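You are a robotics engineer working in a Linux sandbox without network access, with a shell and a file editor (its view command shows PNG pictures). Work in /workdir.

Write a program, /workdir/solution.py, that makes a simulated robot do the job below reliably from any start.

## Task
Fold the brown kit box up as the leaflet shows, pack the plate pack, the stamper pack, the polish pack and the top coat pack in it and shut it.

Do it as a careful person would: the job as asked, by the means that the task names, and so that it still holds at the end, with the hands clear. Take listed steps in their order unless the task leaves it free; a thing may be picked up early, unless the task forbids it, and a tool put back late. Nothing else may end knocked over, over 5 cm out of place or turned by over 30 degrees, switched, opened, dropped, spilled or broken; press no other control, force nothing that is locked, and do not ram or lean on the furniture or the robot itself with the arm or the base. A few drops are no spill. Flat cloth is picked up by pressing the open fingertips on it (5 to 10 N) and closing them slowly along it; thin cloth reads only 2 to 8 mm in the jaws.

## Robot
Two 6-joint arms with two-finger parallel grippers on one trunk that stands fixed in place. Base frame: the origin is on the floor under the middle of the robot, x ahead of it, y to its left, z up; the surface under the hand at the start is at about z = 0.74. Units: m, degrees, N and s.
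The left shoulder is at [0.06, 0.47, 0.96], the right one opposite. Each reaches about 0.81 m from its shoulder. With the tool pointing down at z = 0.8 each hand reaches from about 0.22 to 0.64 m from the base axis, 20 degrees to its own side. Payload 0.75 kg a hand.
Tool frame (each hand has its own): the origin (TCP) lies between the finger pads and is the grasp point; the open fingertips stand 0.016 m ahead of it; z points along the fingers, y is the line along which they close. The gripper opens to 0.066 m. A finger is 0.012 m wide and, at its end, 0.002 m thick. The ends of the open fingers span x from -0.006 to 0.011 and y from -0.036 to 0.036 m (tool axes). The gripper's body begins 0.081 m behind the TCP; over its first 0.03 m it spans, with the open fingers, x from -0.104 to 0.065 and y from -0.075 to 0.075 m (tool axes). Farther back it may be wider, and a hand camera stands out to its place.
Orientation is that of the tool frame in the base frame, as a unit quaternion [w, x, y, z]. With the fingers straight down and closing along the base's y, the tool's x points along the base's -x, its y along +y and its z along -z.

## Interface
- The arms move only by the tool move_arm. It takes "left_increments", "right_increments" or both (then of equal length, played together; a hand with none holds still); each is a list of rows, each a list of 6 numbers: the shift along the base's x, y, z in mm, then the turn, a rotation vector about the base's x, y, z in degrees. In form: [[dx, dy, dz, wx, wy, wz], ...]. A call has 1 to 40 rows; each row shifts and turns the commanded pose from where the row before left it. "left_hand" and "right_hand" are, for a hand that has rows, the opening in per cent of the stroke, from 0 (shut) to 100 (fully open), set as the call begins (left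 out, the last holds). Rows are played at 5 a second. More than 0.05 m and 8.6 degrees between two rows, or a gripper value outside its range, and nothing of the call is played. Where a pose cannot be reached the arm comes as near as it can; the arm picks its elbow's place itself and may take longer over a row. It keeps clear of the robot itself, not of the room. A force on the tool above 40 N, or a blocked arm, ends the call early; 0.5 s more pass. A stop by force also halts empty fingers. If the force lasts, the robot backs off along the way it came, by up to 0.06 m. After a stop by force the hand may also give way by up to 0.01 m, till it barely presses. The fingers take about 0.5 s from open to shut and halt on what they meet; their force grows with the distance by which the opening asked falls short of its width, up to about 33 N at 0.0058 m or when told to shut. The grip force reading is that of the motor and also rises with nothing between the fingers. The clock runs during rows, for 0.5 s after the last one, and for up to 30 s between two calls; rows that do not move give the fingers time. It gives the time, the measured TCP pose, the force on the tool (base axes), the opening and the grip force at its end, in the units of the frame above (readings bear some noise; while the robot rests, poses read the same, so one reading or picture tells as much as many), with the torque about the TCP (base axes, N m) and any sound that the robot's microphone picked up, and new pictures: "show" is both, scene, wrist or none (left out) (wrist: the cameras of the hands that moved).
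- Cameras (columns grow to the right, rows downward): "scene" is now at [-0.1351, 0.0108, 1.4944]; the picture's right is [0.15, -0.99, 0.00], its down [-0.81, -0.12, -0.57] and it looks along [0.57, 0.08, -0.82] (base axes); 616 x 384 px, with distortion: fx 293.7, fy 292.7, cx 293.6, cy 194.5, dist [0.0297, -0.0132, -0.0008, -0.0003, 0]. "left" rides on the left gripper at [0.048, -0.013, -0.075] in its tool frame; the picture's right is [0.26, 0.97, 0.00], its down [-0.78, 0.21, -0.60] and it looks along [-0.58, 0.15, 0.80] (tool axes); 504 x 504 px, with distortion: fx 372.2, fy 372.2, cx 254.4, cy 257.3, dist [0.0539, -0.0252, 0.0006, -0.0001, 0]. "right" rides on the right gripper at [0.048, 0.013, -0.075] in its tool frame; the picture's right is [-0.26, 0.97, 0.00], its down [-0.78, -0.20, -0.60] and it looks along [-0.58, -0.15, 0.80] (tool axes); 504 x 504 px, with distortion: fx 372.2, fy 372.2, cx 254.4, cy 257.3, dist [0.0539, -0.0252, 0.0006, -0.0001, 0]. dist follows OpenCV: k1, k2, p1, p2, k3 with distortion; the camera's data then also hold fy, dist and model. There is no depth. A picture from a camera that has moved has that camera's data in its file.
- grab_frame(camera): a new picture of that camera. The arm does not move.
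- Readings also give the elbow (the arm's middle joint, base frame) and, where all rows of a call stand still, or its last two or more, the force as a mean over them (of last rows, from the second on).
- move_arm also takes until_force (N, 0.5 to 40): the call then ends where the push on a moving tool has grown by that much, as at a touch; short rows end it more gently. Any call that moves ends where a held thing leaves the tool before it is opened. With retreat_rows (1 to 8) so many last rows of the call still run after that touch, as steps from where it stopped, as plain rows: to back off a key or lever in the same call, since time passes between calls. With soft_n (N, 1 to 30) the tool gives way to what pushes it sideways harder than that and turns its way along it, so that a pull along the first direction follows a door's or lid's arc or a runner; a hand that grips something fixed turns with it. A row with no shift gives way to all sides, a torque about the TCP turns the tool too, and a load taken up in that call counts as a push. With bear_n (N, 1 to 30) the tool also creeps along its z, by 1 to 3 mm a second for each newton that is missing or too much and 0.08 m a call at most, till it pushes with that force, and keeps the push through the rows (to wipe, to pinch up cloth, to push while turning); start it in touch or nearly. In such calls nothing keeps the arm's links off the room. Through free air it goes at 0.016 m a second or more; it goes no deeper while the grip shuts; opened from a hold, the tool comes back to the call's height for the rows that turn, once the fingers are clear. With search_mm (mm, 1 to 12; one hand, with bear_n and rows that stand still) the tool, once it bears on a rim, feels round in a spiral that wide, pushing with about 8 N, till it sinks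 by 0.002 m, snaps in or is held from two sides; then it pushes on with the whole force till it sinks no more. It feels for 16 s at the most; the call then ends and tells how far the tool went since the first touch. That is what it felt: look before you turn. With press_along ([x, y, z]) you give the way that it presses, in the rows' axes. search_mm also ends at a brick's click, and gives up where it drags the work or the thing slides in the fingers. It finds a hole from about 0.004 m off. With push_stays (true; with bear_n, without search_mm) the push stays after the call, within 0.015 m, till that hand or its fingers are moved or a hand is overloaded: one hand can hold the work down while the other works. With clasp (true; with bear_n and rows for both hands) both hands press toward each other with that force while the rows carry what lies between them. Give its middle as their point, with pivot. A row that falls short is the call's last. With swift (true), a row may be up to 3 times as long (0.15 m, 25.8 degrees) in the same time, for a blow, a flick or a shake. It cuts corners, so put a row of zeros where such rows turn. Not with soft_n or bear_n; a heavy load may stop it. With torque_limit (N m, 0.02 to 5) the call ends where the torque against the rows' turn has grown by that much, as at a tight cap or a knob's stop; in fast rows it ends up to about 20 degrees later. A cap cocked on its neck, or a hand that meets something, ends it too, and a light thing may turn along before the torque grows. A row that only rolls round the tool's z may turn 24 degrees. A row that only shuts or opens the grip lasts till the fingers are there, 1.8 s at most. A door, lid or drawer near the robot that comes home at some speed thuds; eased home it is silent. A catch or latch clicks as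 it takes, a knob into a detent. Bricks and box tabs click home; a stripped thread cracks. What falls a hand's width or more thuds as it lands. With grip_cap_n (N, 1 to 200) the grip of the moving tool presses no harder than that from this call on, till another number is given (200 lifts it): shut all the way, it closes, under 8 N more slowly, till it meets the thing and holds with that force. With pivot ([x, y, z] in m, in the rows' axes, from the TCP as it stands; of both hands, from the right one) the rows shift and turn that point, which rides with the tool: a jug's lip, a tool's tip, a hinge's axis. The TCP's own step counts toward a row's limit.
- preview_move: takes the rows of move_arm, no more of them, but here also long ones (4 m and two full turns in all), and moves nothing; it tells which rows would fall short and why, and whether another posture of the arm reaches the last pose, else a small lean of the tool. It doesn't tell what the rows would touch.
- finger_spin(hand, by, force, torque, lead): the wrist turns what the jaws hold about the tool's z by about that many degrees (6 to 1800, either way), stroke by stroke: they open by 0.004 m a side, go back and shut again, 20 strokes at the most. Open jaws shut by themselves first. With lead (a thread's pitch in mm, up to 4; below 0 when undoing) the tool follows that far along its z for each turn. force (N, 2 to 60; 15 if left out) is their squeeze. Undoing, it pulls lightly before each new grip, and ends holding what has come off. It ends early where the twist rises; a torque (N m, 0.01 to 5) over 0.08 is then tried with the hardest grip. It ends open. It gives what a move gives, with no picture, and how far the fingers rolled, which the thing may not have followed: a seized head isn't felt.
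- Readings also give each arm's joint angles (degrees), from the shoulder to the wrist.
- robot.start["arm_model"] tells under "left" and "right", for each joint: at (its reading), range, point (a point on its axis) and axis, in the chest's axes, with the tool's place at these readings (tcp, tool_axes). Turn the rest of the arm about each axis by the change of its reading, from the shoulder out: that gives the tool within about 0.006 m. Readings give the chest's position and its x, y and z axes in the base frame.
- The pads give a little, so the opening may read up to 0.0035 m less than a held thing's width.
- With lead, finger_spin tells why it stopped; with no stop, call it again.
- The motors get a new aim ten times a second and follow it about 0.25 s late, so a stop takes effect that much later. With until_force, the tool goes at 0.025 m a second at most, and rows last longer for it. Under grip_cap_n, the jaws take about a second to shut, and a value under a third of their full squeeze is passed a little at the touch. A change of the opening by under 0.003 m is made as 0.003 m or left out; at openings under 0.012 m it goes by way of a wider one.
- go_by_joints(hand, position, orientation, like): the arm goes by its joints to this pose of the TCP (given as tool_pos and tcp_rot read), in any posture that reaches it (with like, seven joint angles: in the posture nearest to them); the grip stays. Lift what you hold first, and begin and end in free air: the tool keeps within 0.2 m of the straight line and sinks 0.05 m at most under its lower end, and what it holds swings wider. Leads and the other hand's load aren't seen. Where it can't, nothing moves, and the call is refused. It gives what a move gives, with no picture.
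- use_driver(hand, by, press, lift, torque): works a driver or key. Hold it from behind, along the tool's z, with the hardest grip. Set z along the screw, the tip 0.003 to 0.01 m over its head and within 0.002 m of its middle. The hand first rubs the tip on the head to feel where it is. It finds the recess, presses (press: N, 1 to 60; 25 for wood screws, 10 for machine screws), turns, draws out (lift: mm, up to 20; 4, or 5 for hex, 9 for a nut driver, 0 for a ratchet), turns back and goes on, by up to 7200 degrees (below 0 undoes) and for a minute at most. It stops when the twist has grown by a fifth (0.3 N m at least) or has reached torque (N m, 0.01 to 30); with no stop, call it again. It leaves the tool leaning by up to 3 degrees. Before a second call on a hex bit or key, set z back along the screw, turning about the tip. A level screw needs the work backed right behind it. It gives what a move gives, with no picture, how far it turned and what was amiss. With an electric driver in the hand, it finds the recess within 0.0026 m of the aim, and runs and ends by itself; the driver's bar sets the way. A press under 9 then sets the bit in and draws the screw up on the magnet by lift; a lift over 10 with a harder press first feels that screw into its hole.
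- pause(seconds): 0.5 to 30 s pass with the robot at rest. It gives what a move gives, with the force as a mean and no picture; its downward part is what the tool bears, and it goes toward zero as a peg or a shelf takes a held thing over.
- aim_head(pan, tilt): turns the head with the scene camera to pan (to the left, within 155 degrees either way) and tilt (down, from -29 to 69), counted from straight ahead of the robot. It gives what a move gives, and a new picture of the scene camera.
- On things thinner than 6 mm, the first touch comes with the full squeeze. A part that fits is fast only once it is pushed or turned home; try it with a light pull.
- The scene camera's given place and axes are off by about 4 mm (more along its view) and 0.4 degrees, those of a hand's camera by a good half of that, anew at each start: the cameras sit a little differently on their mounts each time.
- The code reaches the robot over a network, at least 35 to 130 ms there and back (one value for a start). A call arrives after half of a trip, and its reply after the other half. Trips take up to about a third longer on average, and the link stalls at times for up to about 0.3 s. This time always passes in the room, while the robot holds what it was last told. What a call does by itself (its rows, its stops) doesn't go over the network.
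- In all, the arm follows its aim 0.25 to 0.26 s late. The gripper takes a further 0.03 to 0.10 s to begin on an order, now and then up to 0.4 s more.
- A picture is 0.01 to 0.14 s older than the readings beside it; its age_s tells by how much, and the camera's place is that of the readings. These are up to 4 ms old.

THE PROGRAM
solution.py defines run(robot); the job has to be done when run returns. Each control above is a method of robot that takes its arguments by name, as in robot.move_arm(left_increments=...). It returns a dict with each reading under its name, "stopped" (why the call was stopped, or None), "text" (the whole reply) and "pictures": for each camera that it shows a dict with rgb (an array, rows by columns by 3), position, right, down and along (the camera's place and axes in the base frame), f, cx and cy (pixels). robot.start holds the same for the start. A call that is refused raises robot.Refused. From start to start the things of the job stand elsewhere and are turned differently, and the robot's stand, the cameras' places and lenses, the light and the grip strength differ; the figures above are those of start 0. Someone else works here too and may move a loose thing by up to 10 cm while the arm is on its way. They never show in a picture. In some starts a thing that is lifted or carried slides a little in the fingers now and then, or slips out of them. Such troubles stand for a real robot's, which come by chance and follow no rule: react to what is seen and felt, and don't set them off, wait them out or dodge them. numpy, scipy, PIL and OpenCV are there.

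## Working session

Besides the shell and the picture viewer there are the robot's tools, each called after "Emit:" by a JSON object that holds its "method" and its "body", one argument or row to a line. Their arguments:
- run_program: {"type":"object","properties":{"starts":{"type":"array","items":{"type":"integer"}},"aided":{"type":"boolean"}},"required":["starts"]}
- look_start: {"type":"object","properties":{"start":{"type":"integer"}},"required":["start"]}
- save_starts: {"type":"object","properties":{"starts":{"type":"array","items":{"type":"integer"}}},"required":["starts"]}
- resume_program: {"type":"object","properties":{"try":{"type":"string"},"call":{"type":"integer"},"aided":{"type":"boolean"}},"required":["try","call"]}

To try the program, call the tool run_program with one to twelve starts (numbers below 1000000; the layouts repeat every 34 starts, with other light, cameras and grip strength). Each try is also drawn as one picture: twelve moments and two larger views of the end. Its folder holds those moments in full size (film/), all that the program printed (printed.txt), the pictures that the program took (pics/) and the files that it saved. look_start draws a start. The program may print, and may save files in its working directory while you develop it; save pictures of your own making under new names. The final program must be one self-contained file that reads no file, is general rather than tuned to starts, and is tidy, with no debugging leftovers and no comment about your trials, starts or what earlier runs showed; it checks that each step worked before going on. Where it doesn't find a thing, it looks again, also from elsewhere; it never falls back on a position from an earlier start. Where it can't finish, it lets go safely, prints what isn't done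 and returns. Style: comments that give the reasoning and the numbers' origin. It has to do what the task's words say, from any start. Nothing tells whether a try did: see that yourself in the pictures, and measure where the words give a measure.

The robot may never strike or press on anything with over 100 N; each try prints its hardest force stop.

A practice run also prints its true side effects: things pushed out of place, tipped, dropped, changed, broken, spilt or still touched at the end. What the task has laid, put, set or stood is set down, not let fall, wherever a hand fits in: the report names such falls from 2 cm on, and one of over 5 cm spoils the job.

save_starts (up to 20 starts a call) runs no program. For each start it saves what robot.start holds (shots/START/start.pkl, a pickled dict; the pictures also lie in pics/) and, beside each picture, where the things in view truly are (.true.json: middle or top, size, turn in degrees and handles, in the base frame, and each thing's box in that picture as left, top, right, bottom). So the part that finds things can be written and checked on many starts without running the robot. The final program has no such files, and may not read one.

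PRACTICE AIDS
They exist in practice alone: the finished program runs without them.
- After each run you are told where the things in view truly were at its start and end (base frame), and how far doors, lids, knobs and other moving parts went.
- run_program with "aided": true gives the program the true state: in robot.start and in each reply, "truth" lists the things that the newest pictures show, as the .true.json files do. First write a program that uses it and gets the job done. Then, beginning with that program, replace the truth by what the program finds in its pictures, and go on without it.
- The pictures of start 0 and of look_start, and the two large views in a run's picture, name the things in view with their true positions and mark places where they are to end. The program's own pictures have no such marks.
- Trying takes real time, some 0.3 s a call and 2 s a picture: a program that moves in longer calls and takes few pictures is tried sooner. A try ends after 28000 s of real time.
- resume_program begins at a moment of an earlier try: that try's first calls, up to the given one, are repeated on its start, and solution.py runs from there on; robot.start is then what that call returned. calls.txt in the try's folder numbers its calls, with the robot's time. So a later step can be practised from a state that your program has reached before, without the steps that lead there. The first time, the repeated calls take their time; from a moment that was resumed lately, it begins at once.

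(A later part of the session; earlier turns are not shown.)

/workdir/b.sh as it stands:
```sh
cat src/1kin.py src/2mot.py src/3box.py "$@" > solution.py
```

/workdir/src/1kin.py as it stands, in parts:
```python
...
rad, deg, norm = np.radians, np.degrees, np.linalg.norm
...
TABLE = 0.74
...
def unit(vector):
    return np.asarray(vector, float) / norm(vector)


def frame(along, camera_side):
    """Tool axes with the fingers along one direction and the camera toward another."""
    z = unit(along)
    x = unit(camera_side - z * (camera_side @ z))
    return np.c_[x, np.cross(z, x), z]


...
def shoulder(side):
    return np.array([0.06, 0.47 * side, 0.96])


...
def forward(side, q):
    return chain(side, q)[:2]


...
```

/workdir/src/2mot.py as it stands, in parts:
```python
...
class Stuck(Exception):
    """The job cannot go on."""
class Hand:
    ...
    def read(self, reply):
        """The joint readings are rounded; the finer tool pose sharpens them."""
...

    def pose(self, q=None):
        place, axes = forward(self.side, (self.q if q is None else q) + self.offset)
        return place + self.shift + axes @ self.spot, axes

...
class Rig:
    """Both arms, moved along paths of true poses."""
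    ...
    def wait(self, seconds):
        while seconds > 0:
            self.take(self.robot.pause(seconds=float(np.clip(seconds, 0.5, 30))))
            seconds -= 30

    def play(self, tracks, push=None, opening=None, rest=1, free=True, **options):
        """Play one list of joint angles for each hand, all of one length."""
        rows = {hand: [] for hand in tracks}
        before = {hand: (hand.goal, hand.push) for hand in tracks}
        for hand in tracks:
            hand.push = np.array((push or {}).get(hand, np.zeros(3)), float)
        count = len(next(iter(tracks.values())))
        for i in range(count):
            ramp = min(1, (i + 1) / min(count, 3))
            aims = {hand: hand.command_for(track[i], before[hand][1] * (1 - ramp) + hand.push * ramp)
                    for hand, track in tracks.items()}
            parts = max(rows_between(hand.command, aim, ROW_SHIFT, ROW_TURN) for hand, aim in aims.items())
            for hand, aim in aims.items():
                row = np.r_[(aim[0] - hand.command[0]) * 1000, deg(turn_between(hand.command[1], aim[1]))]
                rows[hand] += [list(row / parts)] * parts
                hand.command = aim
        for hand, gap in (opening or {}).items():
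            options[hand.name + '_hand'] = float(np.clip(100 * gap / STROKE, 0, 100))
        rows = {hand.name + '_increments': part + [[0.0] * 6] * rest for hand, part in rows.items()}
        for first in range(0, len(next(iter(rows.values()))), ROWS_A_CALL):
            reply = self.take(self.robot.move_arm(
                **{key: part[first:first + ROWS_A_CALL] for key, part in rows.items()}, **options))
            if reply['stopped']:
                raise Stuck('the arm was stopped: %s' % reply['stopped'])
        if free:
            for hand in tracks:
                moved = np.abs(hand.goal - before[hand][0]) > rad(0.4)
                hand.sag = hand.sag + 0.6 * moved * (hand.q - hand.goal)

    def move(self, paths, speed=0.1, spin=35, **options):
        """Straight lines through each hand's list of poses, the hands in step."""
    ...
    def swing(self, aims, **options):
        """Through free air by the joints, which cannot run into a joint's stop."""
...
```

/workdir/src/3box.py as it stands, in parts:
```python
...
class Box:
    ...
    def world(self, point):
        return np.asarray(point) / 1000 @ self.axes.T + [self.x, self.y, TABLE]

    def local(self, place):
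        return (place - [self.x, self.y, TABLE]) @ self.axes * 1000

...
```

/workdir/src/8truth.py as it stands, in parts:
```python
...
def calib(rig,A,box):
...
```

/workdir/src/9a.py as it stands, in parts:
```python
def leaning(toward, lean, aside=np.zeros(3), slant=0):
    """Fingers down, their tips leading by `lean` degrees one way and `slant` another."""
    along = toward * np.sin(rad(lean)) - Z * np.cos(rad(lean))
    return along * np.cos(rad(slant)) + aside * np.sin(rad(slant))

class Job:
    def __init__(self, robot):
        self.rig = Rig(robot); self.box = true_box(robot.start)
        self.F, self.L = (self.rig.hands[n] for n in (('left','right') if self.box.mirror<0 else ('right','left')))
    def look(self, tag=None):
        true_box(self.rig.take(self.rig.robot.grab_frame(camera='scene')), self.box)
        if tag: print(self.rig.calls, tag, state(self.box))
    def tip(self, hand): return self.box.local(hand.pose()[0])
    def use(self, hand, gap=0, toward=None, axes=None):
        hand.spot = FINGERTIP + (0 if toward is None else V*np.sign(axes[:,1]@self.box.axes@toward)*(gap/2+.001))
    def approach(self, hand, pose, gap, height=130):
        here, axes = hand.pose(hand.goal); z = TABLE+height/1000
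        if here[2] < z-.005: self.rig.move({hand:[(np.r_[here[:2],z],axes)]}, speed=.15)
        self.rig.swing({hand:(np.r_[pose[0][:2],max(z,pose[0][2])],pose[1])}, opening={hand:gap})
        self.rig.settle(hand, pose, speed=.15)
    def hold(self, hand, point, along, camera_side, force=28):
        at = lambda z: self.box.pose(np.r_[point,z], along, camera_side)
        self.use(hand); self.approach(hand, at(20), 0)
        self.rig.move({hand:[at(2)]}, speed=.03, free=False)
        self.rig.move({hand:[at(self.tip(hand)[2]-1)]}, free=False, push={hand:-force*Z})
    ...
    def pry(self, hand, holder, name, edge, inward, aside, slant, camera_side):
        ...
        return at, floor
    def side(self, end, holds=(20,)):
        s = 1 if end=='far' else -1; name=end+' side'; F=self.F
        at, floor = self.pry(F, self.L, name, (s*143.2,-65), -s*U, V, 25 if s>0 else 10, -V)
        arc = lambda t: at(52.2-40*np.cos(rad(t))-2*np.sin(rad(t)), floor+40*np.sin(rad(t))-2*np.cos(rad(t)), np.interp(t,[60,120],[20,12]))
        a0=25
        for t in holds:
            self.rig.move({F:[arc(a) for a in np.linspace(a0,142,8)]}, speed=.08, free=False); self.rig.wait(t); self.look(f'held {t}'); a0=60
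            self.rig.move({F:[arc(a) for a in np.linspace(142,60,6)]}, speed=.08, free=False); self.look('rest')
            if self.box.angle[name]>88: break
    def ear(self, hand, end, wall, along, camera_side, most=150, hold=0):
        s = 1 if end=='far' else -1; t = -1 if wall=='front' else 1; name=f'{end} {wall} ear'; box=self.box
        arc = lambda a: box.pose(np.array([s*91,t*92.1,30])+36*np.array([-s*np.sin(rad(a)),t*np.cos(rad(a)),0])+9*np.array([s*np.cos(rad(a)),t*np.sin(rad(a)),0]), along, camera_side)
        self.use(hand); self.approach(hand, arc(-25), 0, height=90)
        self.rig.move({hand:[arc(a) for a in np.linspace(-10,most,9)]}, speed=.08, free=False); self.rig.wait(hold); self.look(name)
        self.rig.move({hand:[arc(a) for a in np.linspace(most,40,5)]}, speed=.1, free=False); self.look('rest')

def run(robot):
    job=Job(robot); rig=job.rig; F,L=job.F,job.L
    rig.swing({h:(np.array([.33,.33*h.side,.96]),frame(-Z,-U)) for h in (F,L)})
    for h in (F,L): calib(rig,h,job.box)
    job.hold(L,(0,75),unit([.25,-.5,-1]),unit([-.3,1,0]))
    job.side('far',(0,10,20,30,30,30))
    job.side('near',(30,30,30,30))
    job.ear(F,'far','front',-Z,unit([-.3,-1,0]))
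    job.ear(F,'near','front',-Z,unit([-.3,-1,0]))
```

Emit:
{"method": "run_program", "body": {
  "starts": [16],
  "aided": true
}}

```text
start 16: the program crashed; ended at 59 s after 43 calls; force stops 0; side effects: kit box is still touched; kit box left side is still touched; picture: runs/017_start16/film.png
truly, at the start (base frame, m): brown kit box middle [0.387, 0.099, 0.741], turned 175.0 degrees; plate pack middle [0.609, -0.363, 0.749], turned -63.0 degrees; brown kit box inside top [0.387, 0.098, 0.742], turned 175.0 degrees; stamper pack middle [0.349, -0.435, 0.753], turned 3.0 degrees; polish pack middle [0.396, 0.381, 0.753], turned 74.0 degrees; top coat pack middle [0.642, 0.427, 0.753], turned -33.0 degrees; brown kit box lid middle [0.366, -0.138, 0.741], turned to 0.0 degrees (shut 90.0, open 0.0); brown kit box left lid wing middle [0.474, -0.151, 0.741], turned to 0.0 degrees (shut 90.0, open 0.0); brown kit box lid flap middle [0.356, -0.25, 0.741], turned to 0.0 degrees (shut 90.0, open 0.0); brown kit box right lid wing middle [0.258, -0.132, 0.741], turned to 0.0 degrees (shut 90.0, open 0.0); brown kit box back wall middle [0.376, -0.021, 0.741], turned to -0.0 degrees (shut 90.0, open 0.0); brown kit box front wall middle [0.398, 0.219, 0.741], turned to -0.0 degrees (shut 90.0, open 0.0); brown kit box wall top middle [0.4, 0.248, 0.741], turned to -0.0 degrees (shut 90.0, open 0.0); brown kit box left back ear middle [0.493, -0.031, 0.741], turned to 0.0 degrees (shut 90.0, open 0.0); brown kit box right front ear middle [0.282, 0.23, 0.741], turned to -0.0 degrees (shut 90.0, open 0.0); brown kit box inner wall middle [0.403, 0.275, 0.741], turned to -0.0 degrees (shut 90.0, open 0.0)
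truly, at the end (base frame, m): brown kit box middle [0.383, 0.096, 0.741], turned 177.0 degrees; plate pack middle [0.609, -0.363, 0.749], turned -63.0 degrees; brown kit box inside top [0.383, 0.095, 0.742], turned 177.0 degrees; stamper pack middle [0.349, -0.435, 0.753], turned 3.0 degrees; polish pack middle [0.396, 0.381, 0.753], turned 74.0 degrees; top coat pack middle [0.642, 0.427, 0.753], turned -33.0 degrees; brown kit box back wall middle [0.376, -0.024, 0.741], turned to 0.0 degrees (shut 90.0, open 0.0); brown kit box left front ear middle [0.505, 0.211, 0.751], turned to 0.0 degrees (shut 90.0, open 0.0); brown kit box left side middle [0.498, 0.089, 0.751], turned to 22.6 degrees (shut 90.0, open 0.0); brown kit box left back ear middle [0.491, -0.03, 0.751], turned to 0.1 degrees (shut 90.0, open 0.0); brown kit box right back ear middle [0.259, -0.017, 0.741], turned to 0.0 degrees (shut 90.0, open 0.0); brown kit box front wall middle [0.39, 0.217, 0.741], turned to 0.0 degrees (shut 90.0, open 0.0); brown kit box right side middle [0.266, 0.103, 0.741], turned to 0.1 degrees (shut 90.0, open 0.0); brown kit box wall top middle [0.392, 0.245, 0.741], turned to 0.0 degrees (shut 90.0, open 0.0); brown kit box inner wall middle [0.394, 0.273, 0.741], turned to 0.0 degrees (shut 90.0, open 0.0); brown kit box lid middle [0.369, -0.141, 0.741], turned to -0.0 degrees (shut 90.0, open 0.0)
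truly, parts that move: brown kit box lid turns from 90 (shut) to 0 (open) degrees: 0 at the start, 0 to 0 on the way, -0 at the end; brown kit box left lid wing turns from 90 (shut) to 0 (open) degrees: 0 at the start, 0 to 0 on the way, 0 at the end; brown kit box lid flap turns from 90 (shut) to 0 (open) degrees: 0 at the start, 0 to 0 on the way, 0 at the end; brown kit box right lid wing turns from 90 (shut) to 0 (open) degrees: 0 at the start, 0 to 0 on the way, 0 at the end; brown kit box back wall turns from 90 (shut) to 0 (open) degrees: -0 at the start, -0 to -0 on the way, 0 at the end; brown kit box front wall turns from 90 (shut) to 0 (open) degrees: -0 at the start, -0 to -0 on the way, 0 at the end; brown kit box wall top turns from 90 (shut) to 0 (open) degrees: -0 at the start, -0 to -0 on the way, 0 at the end; brown kit box left back ear turns from 90 (shut) to 0 (open) degrees: 0 at the start, 0 to 0.1 on the way, 0.1 at the end
Traceback (most recent call last):
  File "solution.py", line 484, in run
    job.side('far',(0,10,20,30,30,30))
    ~~~~~~~~^^^^^^^^^^^^^^^^^^^^^^^^^^
  File "solution.py", line 465, in side
    at, floor = self.pry(F, self.L, name, (s*143.2,-65), -s*U, V, 25 if s>0 else 10, -V)
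                ~~~~~~~~^^^^^^^^^^^^^^^^^^^^^^^^^^^^^^^^^^^^^^^^^^^^^^^^^^^^^^^^^^^^^^^^
  File "solution.py", line 457, in pry
    self.look(); up = box.on(name, edge)[2]; print(o, self.tip(hand).round(1), 'up', round(up,1))
    ~~~~~~~~~^^
  File "solution.py", line 412, in look
    true_box(self.rig.take(self.rig.robot.grab_frame(camera='scene')), self.box)
             ~~~~~~~~~~~~~^^^^^^^^^^^^^^^^^^^^^^^^^^^^^^^^^^^^^^^^^^^
  File "solution.py", line 175, in take
    hand.read(reply)
    ~~~~~~~~~^^^^^^^
  File "solution.py", line 119, in read
    rounded = rad(np.delete(reply[self.name + '_joint angles'], 2))
                            ~~~~~^^^^^^^^^^^^^^^^^^^^^^^^^^^^^
KeyError: 'left_joint angles'
```

```bash
cd /workdir; cat $(ls -d runs/* | tail -1)/out.txt
```

```text
left off [-0.21 -2.84  4.02  4.55 -5.63  4.39]
right off [ 1.09  0.25  1.3  -2.53 -1.86  4.06]
```

```bash
cd /workdir && sed -i "s/true_box(self.rig.take(self.rig.robot.grab_frame(camera='scene')), self.box)/true_box(self.rig.robot.grab_frame(camera='scene'), self.box); self.rig.calls+=1/" src/9a.py && sh b.sh src/8truth.py src/9a.py
```

```text
(no output)
```

Emit:
{"method": "run_program", "body": {
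  "starts": [16],
  "aided": true
}}

```text
start 16: the program crashed; ended at 350 s after 212 calls; force stops 0; side effects: kit box is still touched; picture: runs/018_start16/film.png
truly, at the start (base frame, m): brown kit box middle [0.387, 0.099, 0.741], turned 175.0 degrees; plate pack middle [0.609, -0.363, 0.749], turned -63.0 degrees; brown kit box inside top [0.387, 0.098, 0.742], turned 175.0 degrees; stamper pack middle [0.349, -0.435, 0.753], turned 3.0 degrees; polish pack middle [0.396, 0.381, 0.753], turned 74.0 degrees; top coat pack middle [0.642, 0.427, 0.753], turned -33.0 degrees; brown kit box lid middle [0.366, -0.138, 0.741], turned to 0.0 degrees (shut 90.0, open 0.0); brown kit box left lid wing middle [0.474, -0.151, 0.741], turned to 0.0 degrees (shut 90.0, open 0.0); brown kit box lid flap middle [0.356, -0.25, 0.741], turned to 0.0 degrees (shut 90.0, open 0.0); brown kit box right lid wing middle [0.258, -0.132, 0.741], turned to 0.0 degrees (shut 90.0, open 0.0); brown kit box back wall middle [0.376, -0.021, 0.741], turned to -0.0 degrees (shut 90.0, open 0.0); brown kit box front wall middle [0.398, 0.219, 0.741], turned to -0.0 degrees (shut 90.0, open 0.0); brown kit box wall top middle [0.4, 0.248, 0.741], turned to -0.0 degrees (shut 90.0, open 0.0); brown kit box left back ear middle [0.493, -0.031, 0.741], turned to 0.0 degrees (shut 90.0, open 0.0); brown kit box right front ear middle [0.282, 0.23, 0.741], turned to -0.0 degrees (shut 90.0, open 0.0); brown kit box inner wall middle [0.403, 0.275, 0.741], turned to -0.0 degrees (shut 90.0, open 0.0)
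truly, at the end (base frame, m): brown kit box middle [0.378, 0.096, 0.741], turned 177.0 degrees; plate pack middle [0.609, -0.363, 0.749], turned -63.0 degrees; brown kit box inside top [0.378, 0.095, 0.742], turned 177.0 degrees; stamper pack middle [0.349, -0.435, 0.753], turned 3.0 degrees; top coat pack middle [0.642, 0.427, 0.753], turned -33.0 degrees; brown kit box back wall middle [0.371, -0.024, 0.741], turned to 0.0 degrees (shut 90.0, open 0.0); brown kit box left back ear middle [0.466, -0.029, 0.766], turned to 0.1 degrees (shut 90.0, open 0.0); brown kit box right side middle [0.261, 0.103, 0.741], turned to 0.0 degrees (shut 90.0, open 0.0); brown kit box left side middle [0.473, 0.091, 0.767], turned to 79.6 degrees (shut 90.0, open 0.0); brown kit box right back ear middle [0.254, -0.017, 0.741], turned to 0.0 degrees (shut 90.0, open 0.0); brown kit box right front ear middle [0.268, 0.224, 0.741], turned to -0.0 degrees (shut 90.0, open 0.0); brown kit box lid middle [0.364, -0.141, 0.741], turned to -0.0 degrees (shut 90.0, open 0.0); brown kit box front wall middle [0.385, 0.217, 0.741], turned to -0.0 degrees (shut 90.0, open 0.0); brown kit box left lid wing middle [0.472, -0.151, 0.741], turned to 0.0 degrees (shut 90.0, open 0.0); brown kit box right lid wing middle [0.255, -0.139, 0.741], turned to -0.0 degrees (shut 90.0, open 0.0); brown kit box inner wall middle [0.388, 0.273, 0.741], turned to 0.0 degrees (shut 90.0, open 0.0)
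truly, parts that move: brown kit box lid turns from 90 (shut) to 0 (open) degrees: 0 at the start, 0 to 0 on the way, -0 at the end; brown kit box left lid wing turns from 90 (shut) to 0 (open) degrees: 0 at the start, 0 to 0 on the way, 0 at the end; brown kit box lid flap turns from 90 (shut) to 0 (open) degrees: 0 at the start, 0 to 0 on the way, 0 at the end; brown kit box right lid wing turns from 90 (shut) to 0 (open) degrees: 0 at the start, 0 to 0 on the way, -0 at the end; brown kit box back wall turns from 90 (shut) to 0 (open) degrees: -0 at the start, -0 to -0 on the way, 0 at the end; brown kit box front wall turns from 90 (shut) to 0 (open) degrees: -0 at the start, -0 to 0.1 on the way, -0 at the end; brown kit box wall top turns from 90 (shut) to 0 (open) degrees: -0 at the start, -0 to -0 on the way, 0 at the end; brown kit box left back ear turns from 90 (shut) to 0 (open) degrees: 0 at the start, 0 to 0.1 on the way, 0.1 at the end
Traceback (most recent call last):
  File "solution.py", line 485, in run
    job.side('near',(30,30,30,30))
    ~~~~~~~~^^^^^^^^^^^^^^^^^^^^^^
  File "solution.py", line 465, in side
    at, floor = self.pry(F, self.L, name, (s*143.2,-65), -s*U, V, 25 if s>0 else 10, -V)
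                ~~~~~~~~^^^^^^^^^^^^^^^^^^^^^^^^^^^^^^^^^^^^^^^^^^^^^^^^^^^^^^^^^^^^^^^^
  File "solution.py", line 460, in pry
    else: raise Stuck('pry')
          ^^^^^^^^^^^^^^^^^^
<run_path>.Stuck: pry
```

```bash
cd /workdir; cat $(ls -d runs/* | tail -1)/out.txt
```

```text
left off [-0.21 -2.87  4.05  4.55 -5.65  4.38]
right off [ 1.16  0.17  1.41 -2.59 -1.96  4.13]
  pry far side [144.7 -65.    9.5] 8 [141.3 -67.   11.5] | [143.6 -65.2   9.9] [146.  -65.4  28.6] up 19.5
46 held 0 fs=127 | 380 96 -2.7 t0
48 rest fs=65 | 380 96 -2.7 t0
51 held 10 fs=132 | 380 96 -2.4 t0
53 rest fs=78 | 380 96 -2.4 t0
56 held 20 fs=134 | 380 95 -2.4 t0
58 rest fs=80 | 380 95 -2.4 t0
61 held 30 fs=133 | 380 95 -2.4 t0
63 rest fs=80 | 380 95 -2.4 t0
66 held 30 fs=132 | 380 95 -2.4 t0
68 rest fs=80 | 380 95 -2.4 t0
71 held 30 fs=133 | 380 95 -2.4 t0
73 rest fs=80 | 380 95 -2.4 t0
    87 left hand out of reach, approached as far as the arm can: row 2 (row 2: the arm would meet the robot's body; short by 0.004 m and 2.0 degrees)
    90 left hand out of reach, approached as far as the arm can: row 1 (row 1: the arm would meet the robot's body; short by 0.014 m and 1.0 degrees)
    93 left hand out of reach, approached as far as the arm can: row 1 (row 1: the arm would meet the robot's body; short by 0.018 m and 4.0 degrees)
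    94 left hand out of reach, approached as far as the arm can: row 1 (row 1: the arm would meet the robot's body; short by 0.008 m and 1.0 degrees)
    95 left hand out of reach, approached as far as the arm can: row 1 (row 1: the arm would meet the robot's body; short by 0.005 m and 1.0 degrees)
  pry near side [-144.4  -63.6    0.9] 2 [-144.2  -63.     2.9] | [-169.8  -96.1   26.1] [-170.3  -95.2   26.1] up 1.0
    121 left hand out of reach, approached as far as the arm can: row 1 (row 1: the arm would meet the robot's body; short by 0.009 m and 1.0 degrees)
  pry near side [-139.7 -111.2    6.6] 11 [-138.7 -120.1   10.8] | [-131.8  -97.4   36.1] [-126.   -83.5   55.4] up 0.0
    142 left hand out of reach, approached as far as the arm can: row 1 (row 1: the arm would meet the robot's body; short by 0.013 m and 1.0 degrees)
  pry near side [-123.5  -89.    14.9] 1 [-117.6  -99.7   14.5] | [ -97.2 -100.6   50.8] [-95.4 -91.   70.2] up 0.0
    163 left hand out of reach, approached as far as the arm can: row 1 (row 1: the arm would meet the robot's body; short by 0.014 m and 2.0 degrees)
  pry near side [-104.8 -113.1   18.5] 1 [ -94.8 -136.7   17.8] | [-106.  -105.9   46.4] [-101.3  -95.1   65.9] up 0.0
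    184 left hand out of reach, approached as far as the arm can: row 1 (row 1: the arm would meet the robot's body; short by 0.013 m and 2.0 degrees)
  pry near side [-105.4 -113.    18.9] 1 [ -99.2 -136.6   18. ] | [-116.5 -102.    44.8] [-113.6  -89.7   63.1] up 0.0
    205 left hand out of reach, approached as far as the arm can: row 1 (row 1: the arm would meet the robot's body; short by 0.015 m and 2.0 degrees)
  pry near side [-104.   -98.3   20.2] 1 [ -97.8 -113.3   19.8] | [-115.8  -87.8   44.6] [-115.7  -77.5   62.5] up 0.0
```

```bash
cd /workdir
python3 - <<'E'
s=open('src/2mot.py').read()
s=s.replace('''            if reply['stopped']:
                raise Stuck('the arm was stopped: %s' % reply['stopped'])
''','''            if reply['stopped'] or 'out of reach' in reply['text']:
                for hand in tracks:
                    hand.restart()
                raise Stuck('the arm fell short: %s' % (reply['stopped'] or 'out of reach'))
''')
s=s.replace('''    def pose(self, q=None):''','''    def restart(self):
        """After a call that fell short, the robot's command stands where the arm is."""
        self.goal, self.push = self.q.copy(), np.zeros(3)
        self.order = self.q - self.sag
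        self.command = forward(self.side, self.order)

    def pose(self, q=None):''')
open('src/2mot.py','w').write(s)
s=open('src/9a.py').read()
s=s[:s.index("    def side(self")]+'''    def outward(self, hand, *places):
        away = [(p-shoulder(hand.side))*[1,1,0] for p in places]; far=max(map(norm,away)); d=unit(sum(map(unit,away)))
        return frame(leaning(d, deg(np.arcsin(np.clip((far-.5)/.216,0,.6)))), -d)
    def touch(self, aims, force):
        for hand,(place,axes) in aims.items(): self.use(hand); self.approach(hand,(place+.02*Z,axes),0)
        self.rig.move({h:[(p+.001*Z,a)] for h,(p,a) in aims.items()}, speed=.03, free=False)
        self.rig.move({h:[(np.r_[p[:2],h.pose()[0][2]-.001],a)] for h,(p,a) in aims.items()}, free=False, push={h:-force*Z for h in aims})
    def slide(self, hands, x, y, yaw):
        box=self.box; paths={}; push={}
        for h in hands:
            place,axes=h.pose(h.goal); point=box.local(place)
            paths[h]=[(Box(box.x+(x-box.x)*t,box.y+(y-box.y)*t,box.yaw+(yaw-box.yaw)*t,box.mirror).world(point),axes) for t in np.linspace(0,1,6)[1:]]
            push[h]=h.push[2]*(Z-.2*unit(paths[h][-1][0]-place+1e-6))
        self.rig.move(paths,speed=.06,free=False,push=push,rest=2)
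        self.rig.play({h:[h.goal] for h in hands},free=False,rest=0,push={h:h.push[2]*Z for h in hands})
        self.look('slid')
    def lift(self, *hands, height=130):
        self.rig.move({h:[(h.pose(h.goal)[0]+.012*Z,h.pose(h.goal)[1])] for h in hands},speed=.04,free=False,rest=0)
        self.rig.move({h:[(np.r_[h.pose(h.goal)[0][:2],TABLE+height/1000],h.pose(h.goal)[1])] for h in hands},speed=.15)
    def drag(self, x, y, yaw):
        goal=Box(x,y,yaw,self.box.mirror)
        self.touch({h:(self.box.world(p),self.outward(h,self.box.world(p),goal.world(p))) for h,p in((self.F,(0,-120,0)),(self.L,(0,220,0)))},10)
        self.slide((self.F,self.L),x,y,yaw); self.lift(self.F,self.L); self.look('dragged')
    def side(self, end):
        s = 1 if end=='far' else -1; name=end+' side'; F=self.F
        at, floor = self.pry(F, self.L, name, (s*143.2,-65), -s*U, V, 25 if s>0 else 10, -V)
        arc = lambda t: at(52.2-36*np.cos(rad(t))-2*np.sin(rad(t)), floor+36*np.sin(rad(t))-2*np.cos(rad(t)), np.interp(t,[60,120],[20,12]))
        self.rig.move({F:[arc(a) for a in np.linspace(25,158,8)]}, speed=.08, free=False); self.rig.wait(9); self.look('held')
        self.rig.move({F:[arc(a) for a in np.linspace(158,60,6)]}, speed=.1, free=False); self.look('rest')
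'''+s[s.index("    def ear(self"):s.index("def run(")]+'''    def front(self):
        F,rig,box=self.F,self.rig,self.box
        at, floor = self.pry(F, self.L, 'inner', (0,-201), V, U, 15, -U)
        arc=lambda t,r,lean: at(106.4-r*np.cos(rad(t))-2*np.sin(rad(t)), floor+r*np.sin(rad(t))-2*np.cos(rad(t)), lean)
        rig.move({F:[arc(20,95,30),arc(30,75,35),arc(45,55,35),arc(70,42,30),arc(95,40,25)]},speed=.06,free=False); rig.wait(4); self.look('front up')
        rig.move({F:[arc(70,42,35),arc(40,60,45),arc(20,110,35)]},speed=.1,free=False); self.look('rest')
        # the inner finger leads
        gap=.036
        def fork(v,z,lean,gap=gap):
            p,R=at(v+201,z+floor*.6,lean); return p-box.axes@(V*np.cos(rad(lean))+Z*np.sin(rad(lean)))*(gap+.002)*np.array([1,1,1]),R
        self.use(F,gap,-V,at(0,0,8)[1]); rig.move({F:[fork(-190,50,35)]},opening={F:gap})
        over=lambda t,r=30: (-92-r*np.cos(rad(t))-2*np.sin(rad(t)),53+r*np.sin(rad(t))-2*np.cos(rad(t)))
        rig.move({F:[fork(-150,65,35),fork(-120,78,30),fork(*over(90),25)]},speed=.06,free=False); self.look('o90')
        rig.move({F:[fork(*over(t),np.interp(t,[90,180],[25,0])) for t in (110,130,150,170,185)]},speed=.04,free=False); self.look('o185')
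        rig.move({F:[fork(-60,28,0)]},speed=.03,free=False,show='wrist'); self.look('down')
        self.use(F); R=at(0,0,0)[1]
        for g,z,v in((.026,24,-83.5),(.016,20,-88),(.008,18,-92)):
            rig.move({F:[(box.world((0,v,z+floor*.6)),R)]},speed=.02,free=False,opening={F:g},rest=2); self.look(f'g{g} {F.gap}')
        for cap in (5,10,20):
            rig.play({F:[F.goal]},free=False,opening={F:0},grip_cap_n=cap,rest=5); self.look(f'cap{cap} {F.gap} {rig.reply[F.name+"_finger_force"]}')
        rig.play({F:[F.goal]},free=False,opening={F:.03},rest=3); self.look('open')
        self.lift(F); self.look('left'); rig.robot.grab_frame(camera=F.name)

def run(robot):
    job=Job(robot); rig=job.rig; F,L=job.F,job.L; box=job.box
    rig.swing({h:(np.array([.33,.33*h.side,.96]),frame(-Z,-U)) for h in (F,L)})
    for h in (F,L): calib(rig,h,job.box)
    job.drag(.42,.10*F.side,0)
    job.hold(L,(0,80),unit([.3,-.55,-1]),unit([-.3,1,0]))
    job.side('near'); job.lift(F)
    job.slide((L,),.375,box.y,box.yaw)
    job.side('far')
    job.ear(F,'far','front',-Z,unit([-.3,-1,0]))
    job.ear(F,'near','front',-Z,unit([-.3,-1,0]))
    save(job,'ears')
    job.front()
    save(job,'front')
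'''
s=s.replace("class Job:",'''def save(job,tag):
    rig=job.rig; job.look('SAVE '+tag); rig.wait(.5)
    pickle.dump((rig.calls,{n:{k:(tuple(np.asarray(x).tolist() for x in v) if k=='command' else np.asarray(v).tolist()) for k,v in h.__dict__.items() if k not in('name','side')} for n,h in rig.hands.items()},dict(job.box.__dict__)),open(tag+'.pkl','wb'))
def load(robot,data):
    job=Job.__new__(Job); rig=job.rig=Rig(robot); rig.calls=data[0]; job.box=Box(0,0,0,1); job.box.__dict__.update(data[2])
    for n,d in data[1].items():
        for k,v in d.items(): setattr(rig.hands[n],k,tuple(np.array(x) for x in v) if k=='command' else np.array(v))
    job.F, job.L = (rig.hands[n] for n in (('left','right') if job.box.mirror<0 else ('right','left')))
    return job
class Job:''')
open('src/9a.py','w').write(s)
E
sh b.sh src/8truth.py src/9a.py
```

```text
(no output)
```

Emit:
{"method": "run_program", "body": {
  "starts": [16],
  "aided": true
}}

```text
start 16: the program crashed; ended at 155 s after 136 calls; force stops 0; side effects: kit box is still touched; picture: runs/019_start16/film.png
truly, at the start (base frame, m): brown kit box middle [0.387, 0.099, 0.741], turned 175.0 degrees; plate pack middle [0.609, -0.363, 0.749], turned -63.0 degrees; brown kit box inside top [0.387, 0.098, 0.742], turned 175.0 degrees; stamper pack middle [0.349, -0.435, 0.753], turned 3.0 degrees; polish pack middle [0.396, 0.381, 0.753], turned 74.0 degrees; top coat pack middle [0.642, 0.427, 0.753], turned -33.0 degrees; brown kit box lid middle [0.366, -0.138, 0.741], turned to 0.0 degrees (shut 90.0, open 0.0); brown kit box left lid wing middle [0.474, -0.151, 0.741], turned to 0.0 degrees (shut 90.0, open 0.0); brown kit box lid flap middle [0.356, -0.25, 0.741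], turned to 0.0 degrees (shut 90.0, open 0.0); brown kit box right lid wing middle [0.258, -0.132, 0.741], turned to 0.0 degrees (shut 90.0, open 0.0); brown kit box back wall middle [0.376, -0.021, 0.741], turned to -0.0 degrees (shut 90.0, open 0.0); brown kit box front wall middle [0.398, 0.219, 0.741], turned to -0.0 degrees (shut 90.0, open 0.0); brown kit box wall top middle [0.4, 0.248, 0.741], turned to -0.0 degrees (shut 90.0, open 0.0); brown kit box left back ear middle [0.493, -0.031, 0.741], turned to 0.0 degrees (shut 90.0, open 0.0); brown kit box right front ear middle [0.282, 0.23, 0.741], turned to -0.0 degrees (shut 90.0, open 0.0); brown kit box inner wall middle [0.403, 0.275, 0.741], turned to -0.0 degrees (shut 90.0, open 0.0)
truly, at the end (base frame, m): brown kit box middle [0.415, 0.099, 0.741], turned 177.0 degrees; plate pack middle [0.609, -0.363, 0.749], turned -63.0 degrees; brown kit box inside top [0.415, 0.097, 0.742], turned 177.0 degrees; stamper pack middle [0.349, -0.435, 0.753], turned 3.0 degrees; top coat pack middle [0.642, 0.427, 0.753], turned -33.0 degrees; brown kit box back wall middle [0.408, -0.022, 0.741], turned to 0.0 degrees (shut 90.0, open 0.0); brown kit box right side middle [0.298, 0.105, 0.741], turned to 0.0 degrees (shut 90.0, open 0.0); brown kit box right front ear middle [0.305, 0.226, 0.741], turned to 0.1 degrees (shut 90.0, open 0.0); brown kit box left back ear middle [0.525, -0.028, 0.741], turned to 0.0 degrees (shut 90.0, open 0.0); brown kit box right back ear middle [0.292, -0.015, 0.741], turned to 0.1 degrees (shut 90.0, open 0.0); brown kit box left side middle [0.532, 0.092, 0.741], turned to 0.0 degrees (shut 90.0, open 0.0); brown kit box front wall middle [0.422, 0.219, 0.741], turned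 to 0.1 degrees (shut 90.0, open 0.0); brown kit box lid middle [0.401, -0.139, 0.741], turned to -0.0 degrees (shut 90.0, open 0.0); brown kit box inner wall middle [0.425, 0.275, 0.741], turned to -0.0 degrees (shut 90.0, open 0.0); brown kit box left lid wing middle [0.509, -0.149, 0.741], turned to 0.0 degrees (shut 90.0, open 0.0); brown kit box right lid wing middle [0.293, -0.136, 0.741], turned to 0.0 degrees (shut 90.0, open 0.0)
truly, parts that move: brown kit box lid turns from 90 (shut) to 0 (open) degrees: 0 at the start, 0 to 0 on the way, -0 at the end; brown kit box left lid wing turns from 90 (shut) to 0 (open) degrees: 0 at the start, 0 to 0 on the way, 0 at the end; brown kit box lid flap turns from 90 (shut) to 0 (open) degrees: 0 at the start, 0 to 0 on the way, 0 at the end; brown kit box right lid wing turns from 90 (shut) to 0 (open) degrees: 0 at the start, 0 to 0 on the way, 0 at the end; brown kit box back wall turns from 90 (shut) to 0 (open) degrees: -0 at the start, -0 to -0 on the way, 0 at the end; brown kit box front wall turns from 90 (shut) to 0 (open) degrees: -0 at the start, -0 to 0.1 on the way, 0.1 at the end; brown kit box wall top turns from 90 (shut) to 0 (open) degrees: -0 at the start, -0 to 0.2 on the way, 0.2 at the end; brown kit box left back ear turns from 90 (shut) to 0 (open) degrees: 0 at the start, 0 to 0 on the way, 0 at the end
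Traceback (most recent call last):
  File "solution.py", line 545, in run
    job.side('near'); job.lift(F)
    ~~~~~~~~^^^^^^^^
  File "solution.py", line 505, in side
    at, floor = self.pry(F, self.L, name, (s*143.2,-65), -s*U, V, 25 if s>0 else 10, -V)
                ~~~~~~~~^^^^^^^^^^^^^^^^^^^^^^^^^^^^^^^^^^^^^^^^^^^^^^^^^^^^^^^^^^^^^^^^
  File "solution.py", line 477, in pry
    else: raise Stuck('pry')
          ^^^^^^^^^^^^^^^^^^
<run_path>.Stuck: pry
```

```bash
cd /workdir; cat $(ls -d runs/* | tail -1)/out.txt
```

```text
left off [-0.21 -2.9   4.12  4.53 -5.69  4.38]
right off [ 1.14  0.22  1.35 -2.58 -1.91  4.14]
20 slid  | 420 102 -2.3 t0
23 dragged  | 420 102 -2.3 t0
  pry near side [-121.2  -64.8   12.5] 1 [-117.5  -66.7   12.9] | [-125.1  -68.2   11.9] [-121.3  -78.1   25. ] up 0.0
  pry near side [-125.1  -58.8   11.6] 1 [-119.5  -58.    14.1] | [-115.7  -74.1   12.7] [-116.5  -79.    27.2] up 0.0
  pry near side [-124.9  -66.2   10.4] 1 [-121.1  -67.5   11. ] | [-118.4  -67.3   13.2] [-119.3  -71.1   28.7] up 0.0
  pry near side [-126.   -63.8   10.8] 1 [-124.   -64.4   11.4] | [-121.3  -66.7   13.1] [-120.9  -72.9   28.2] up 0.0
  pry near side [-127.8  -73.     9.4] 1 [-126.2  -75.8    9.1] | [-119.6  -70.5   12.5] [-120.4  -76.2   26.8] up 0.0
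  pry near side [-123.3  -68.5   10.8] 1 [-118.9  -70.4   10.8] | [-121.8  -72.7   11.5] [-121.7  -77.7   25.6] up 0.0
```

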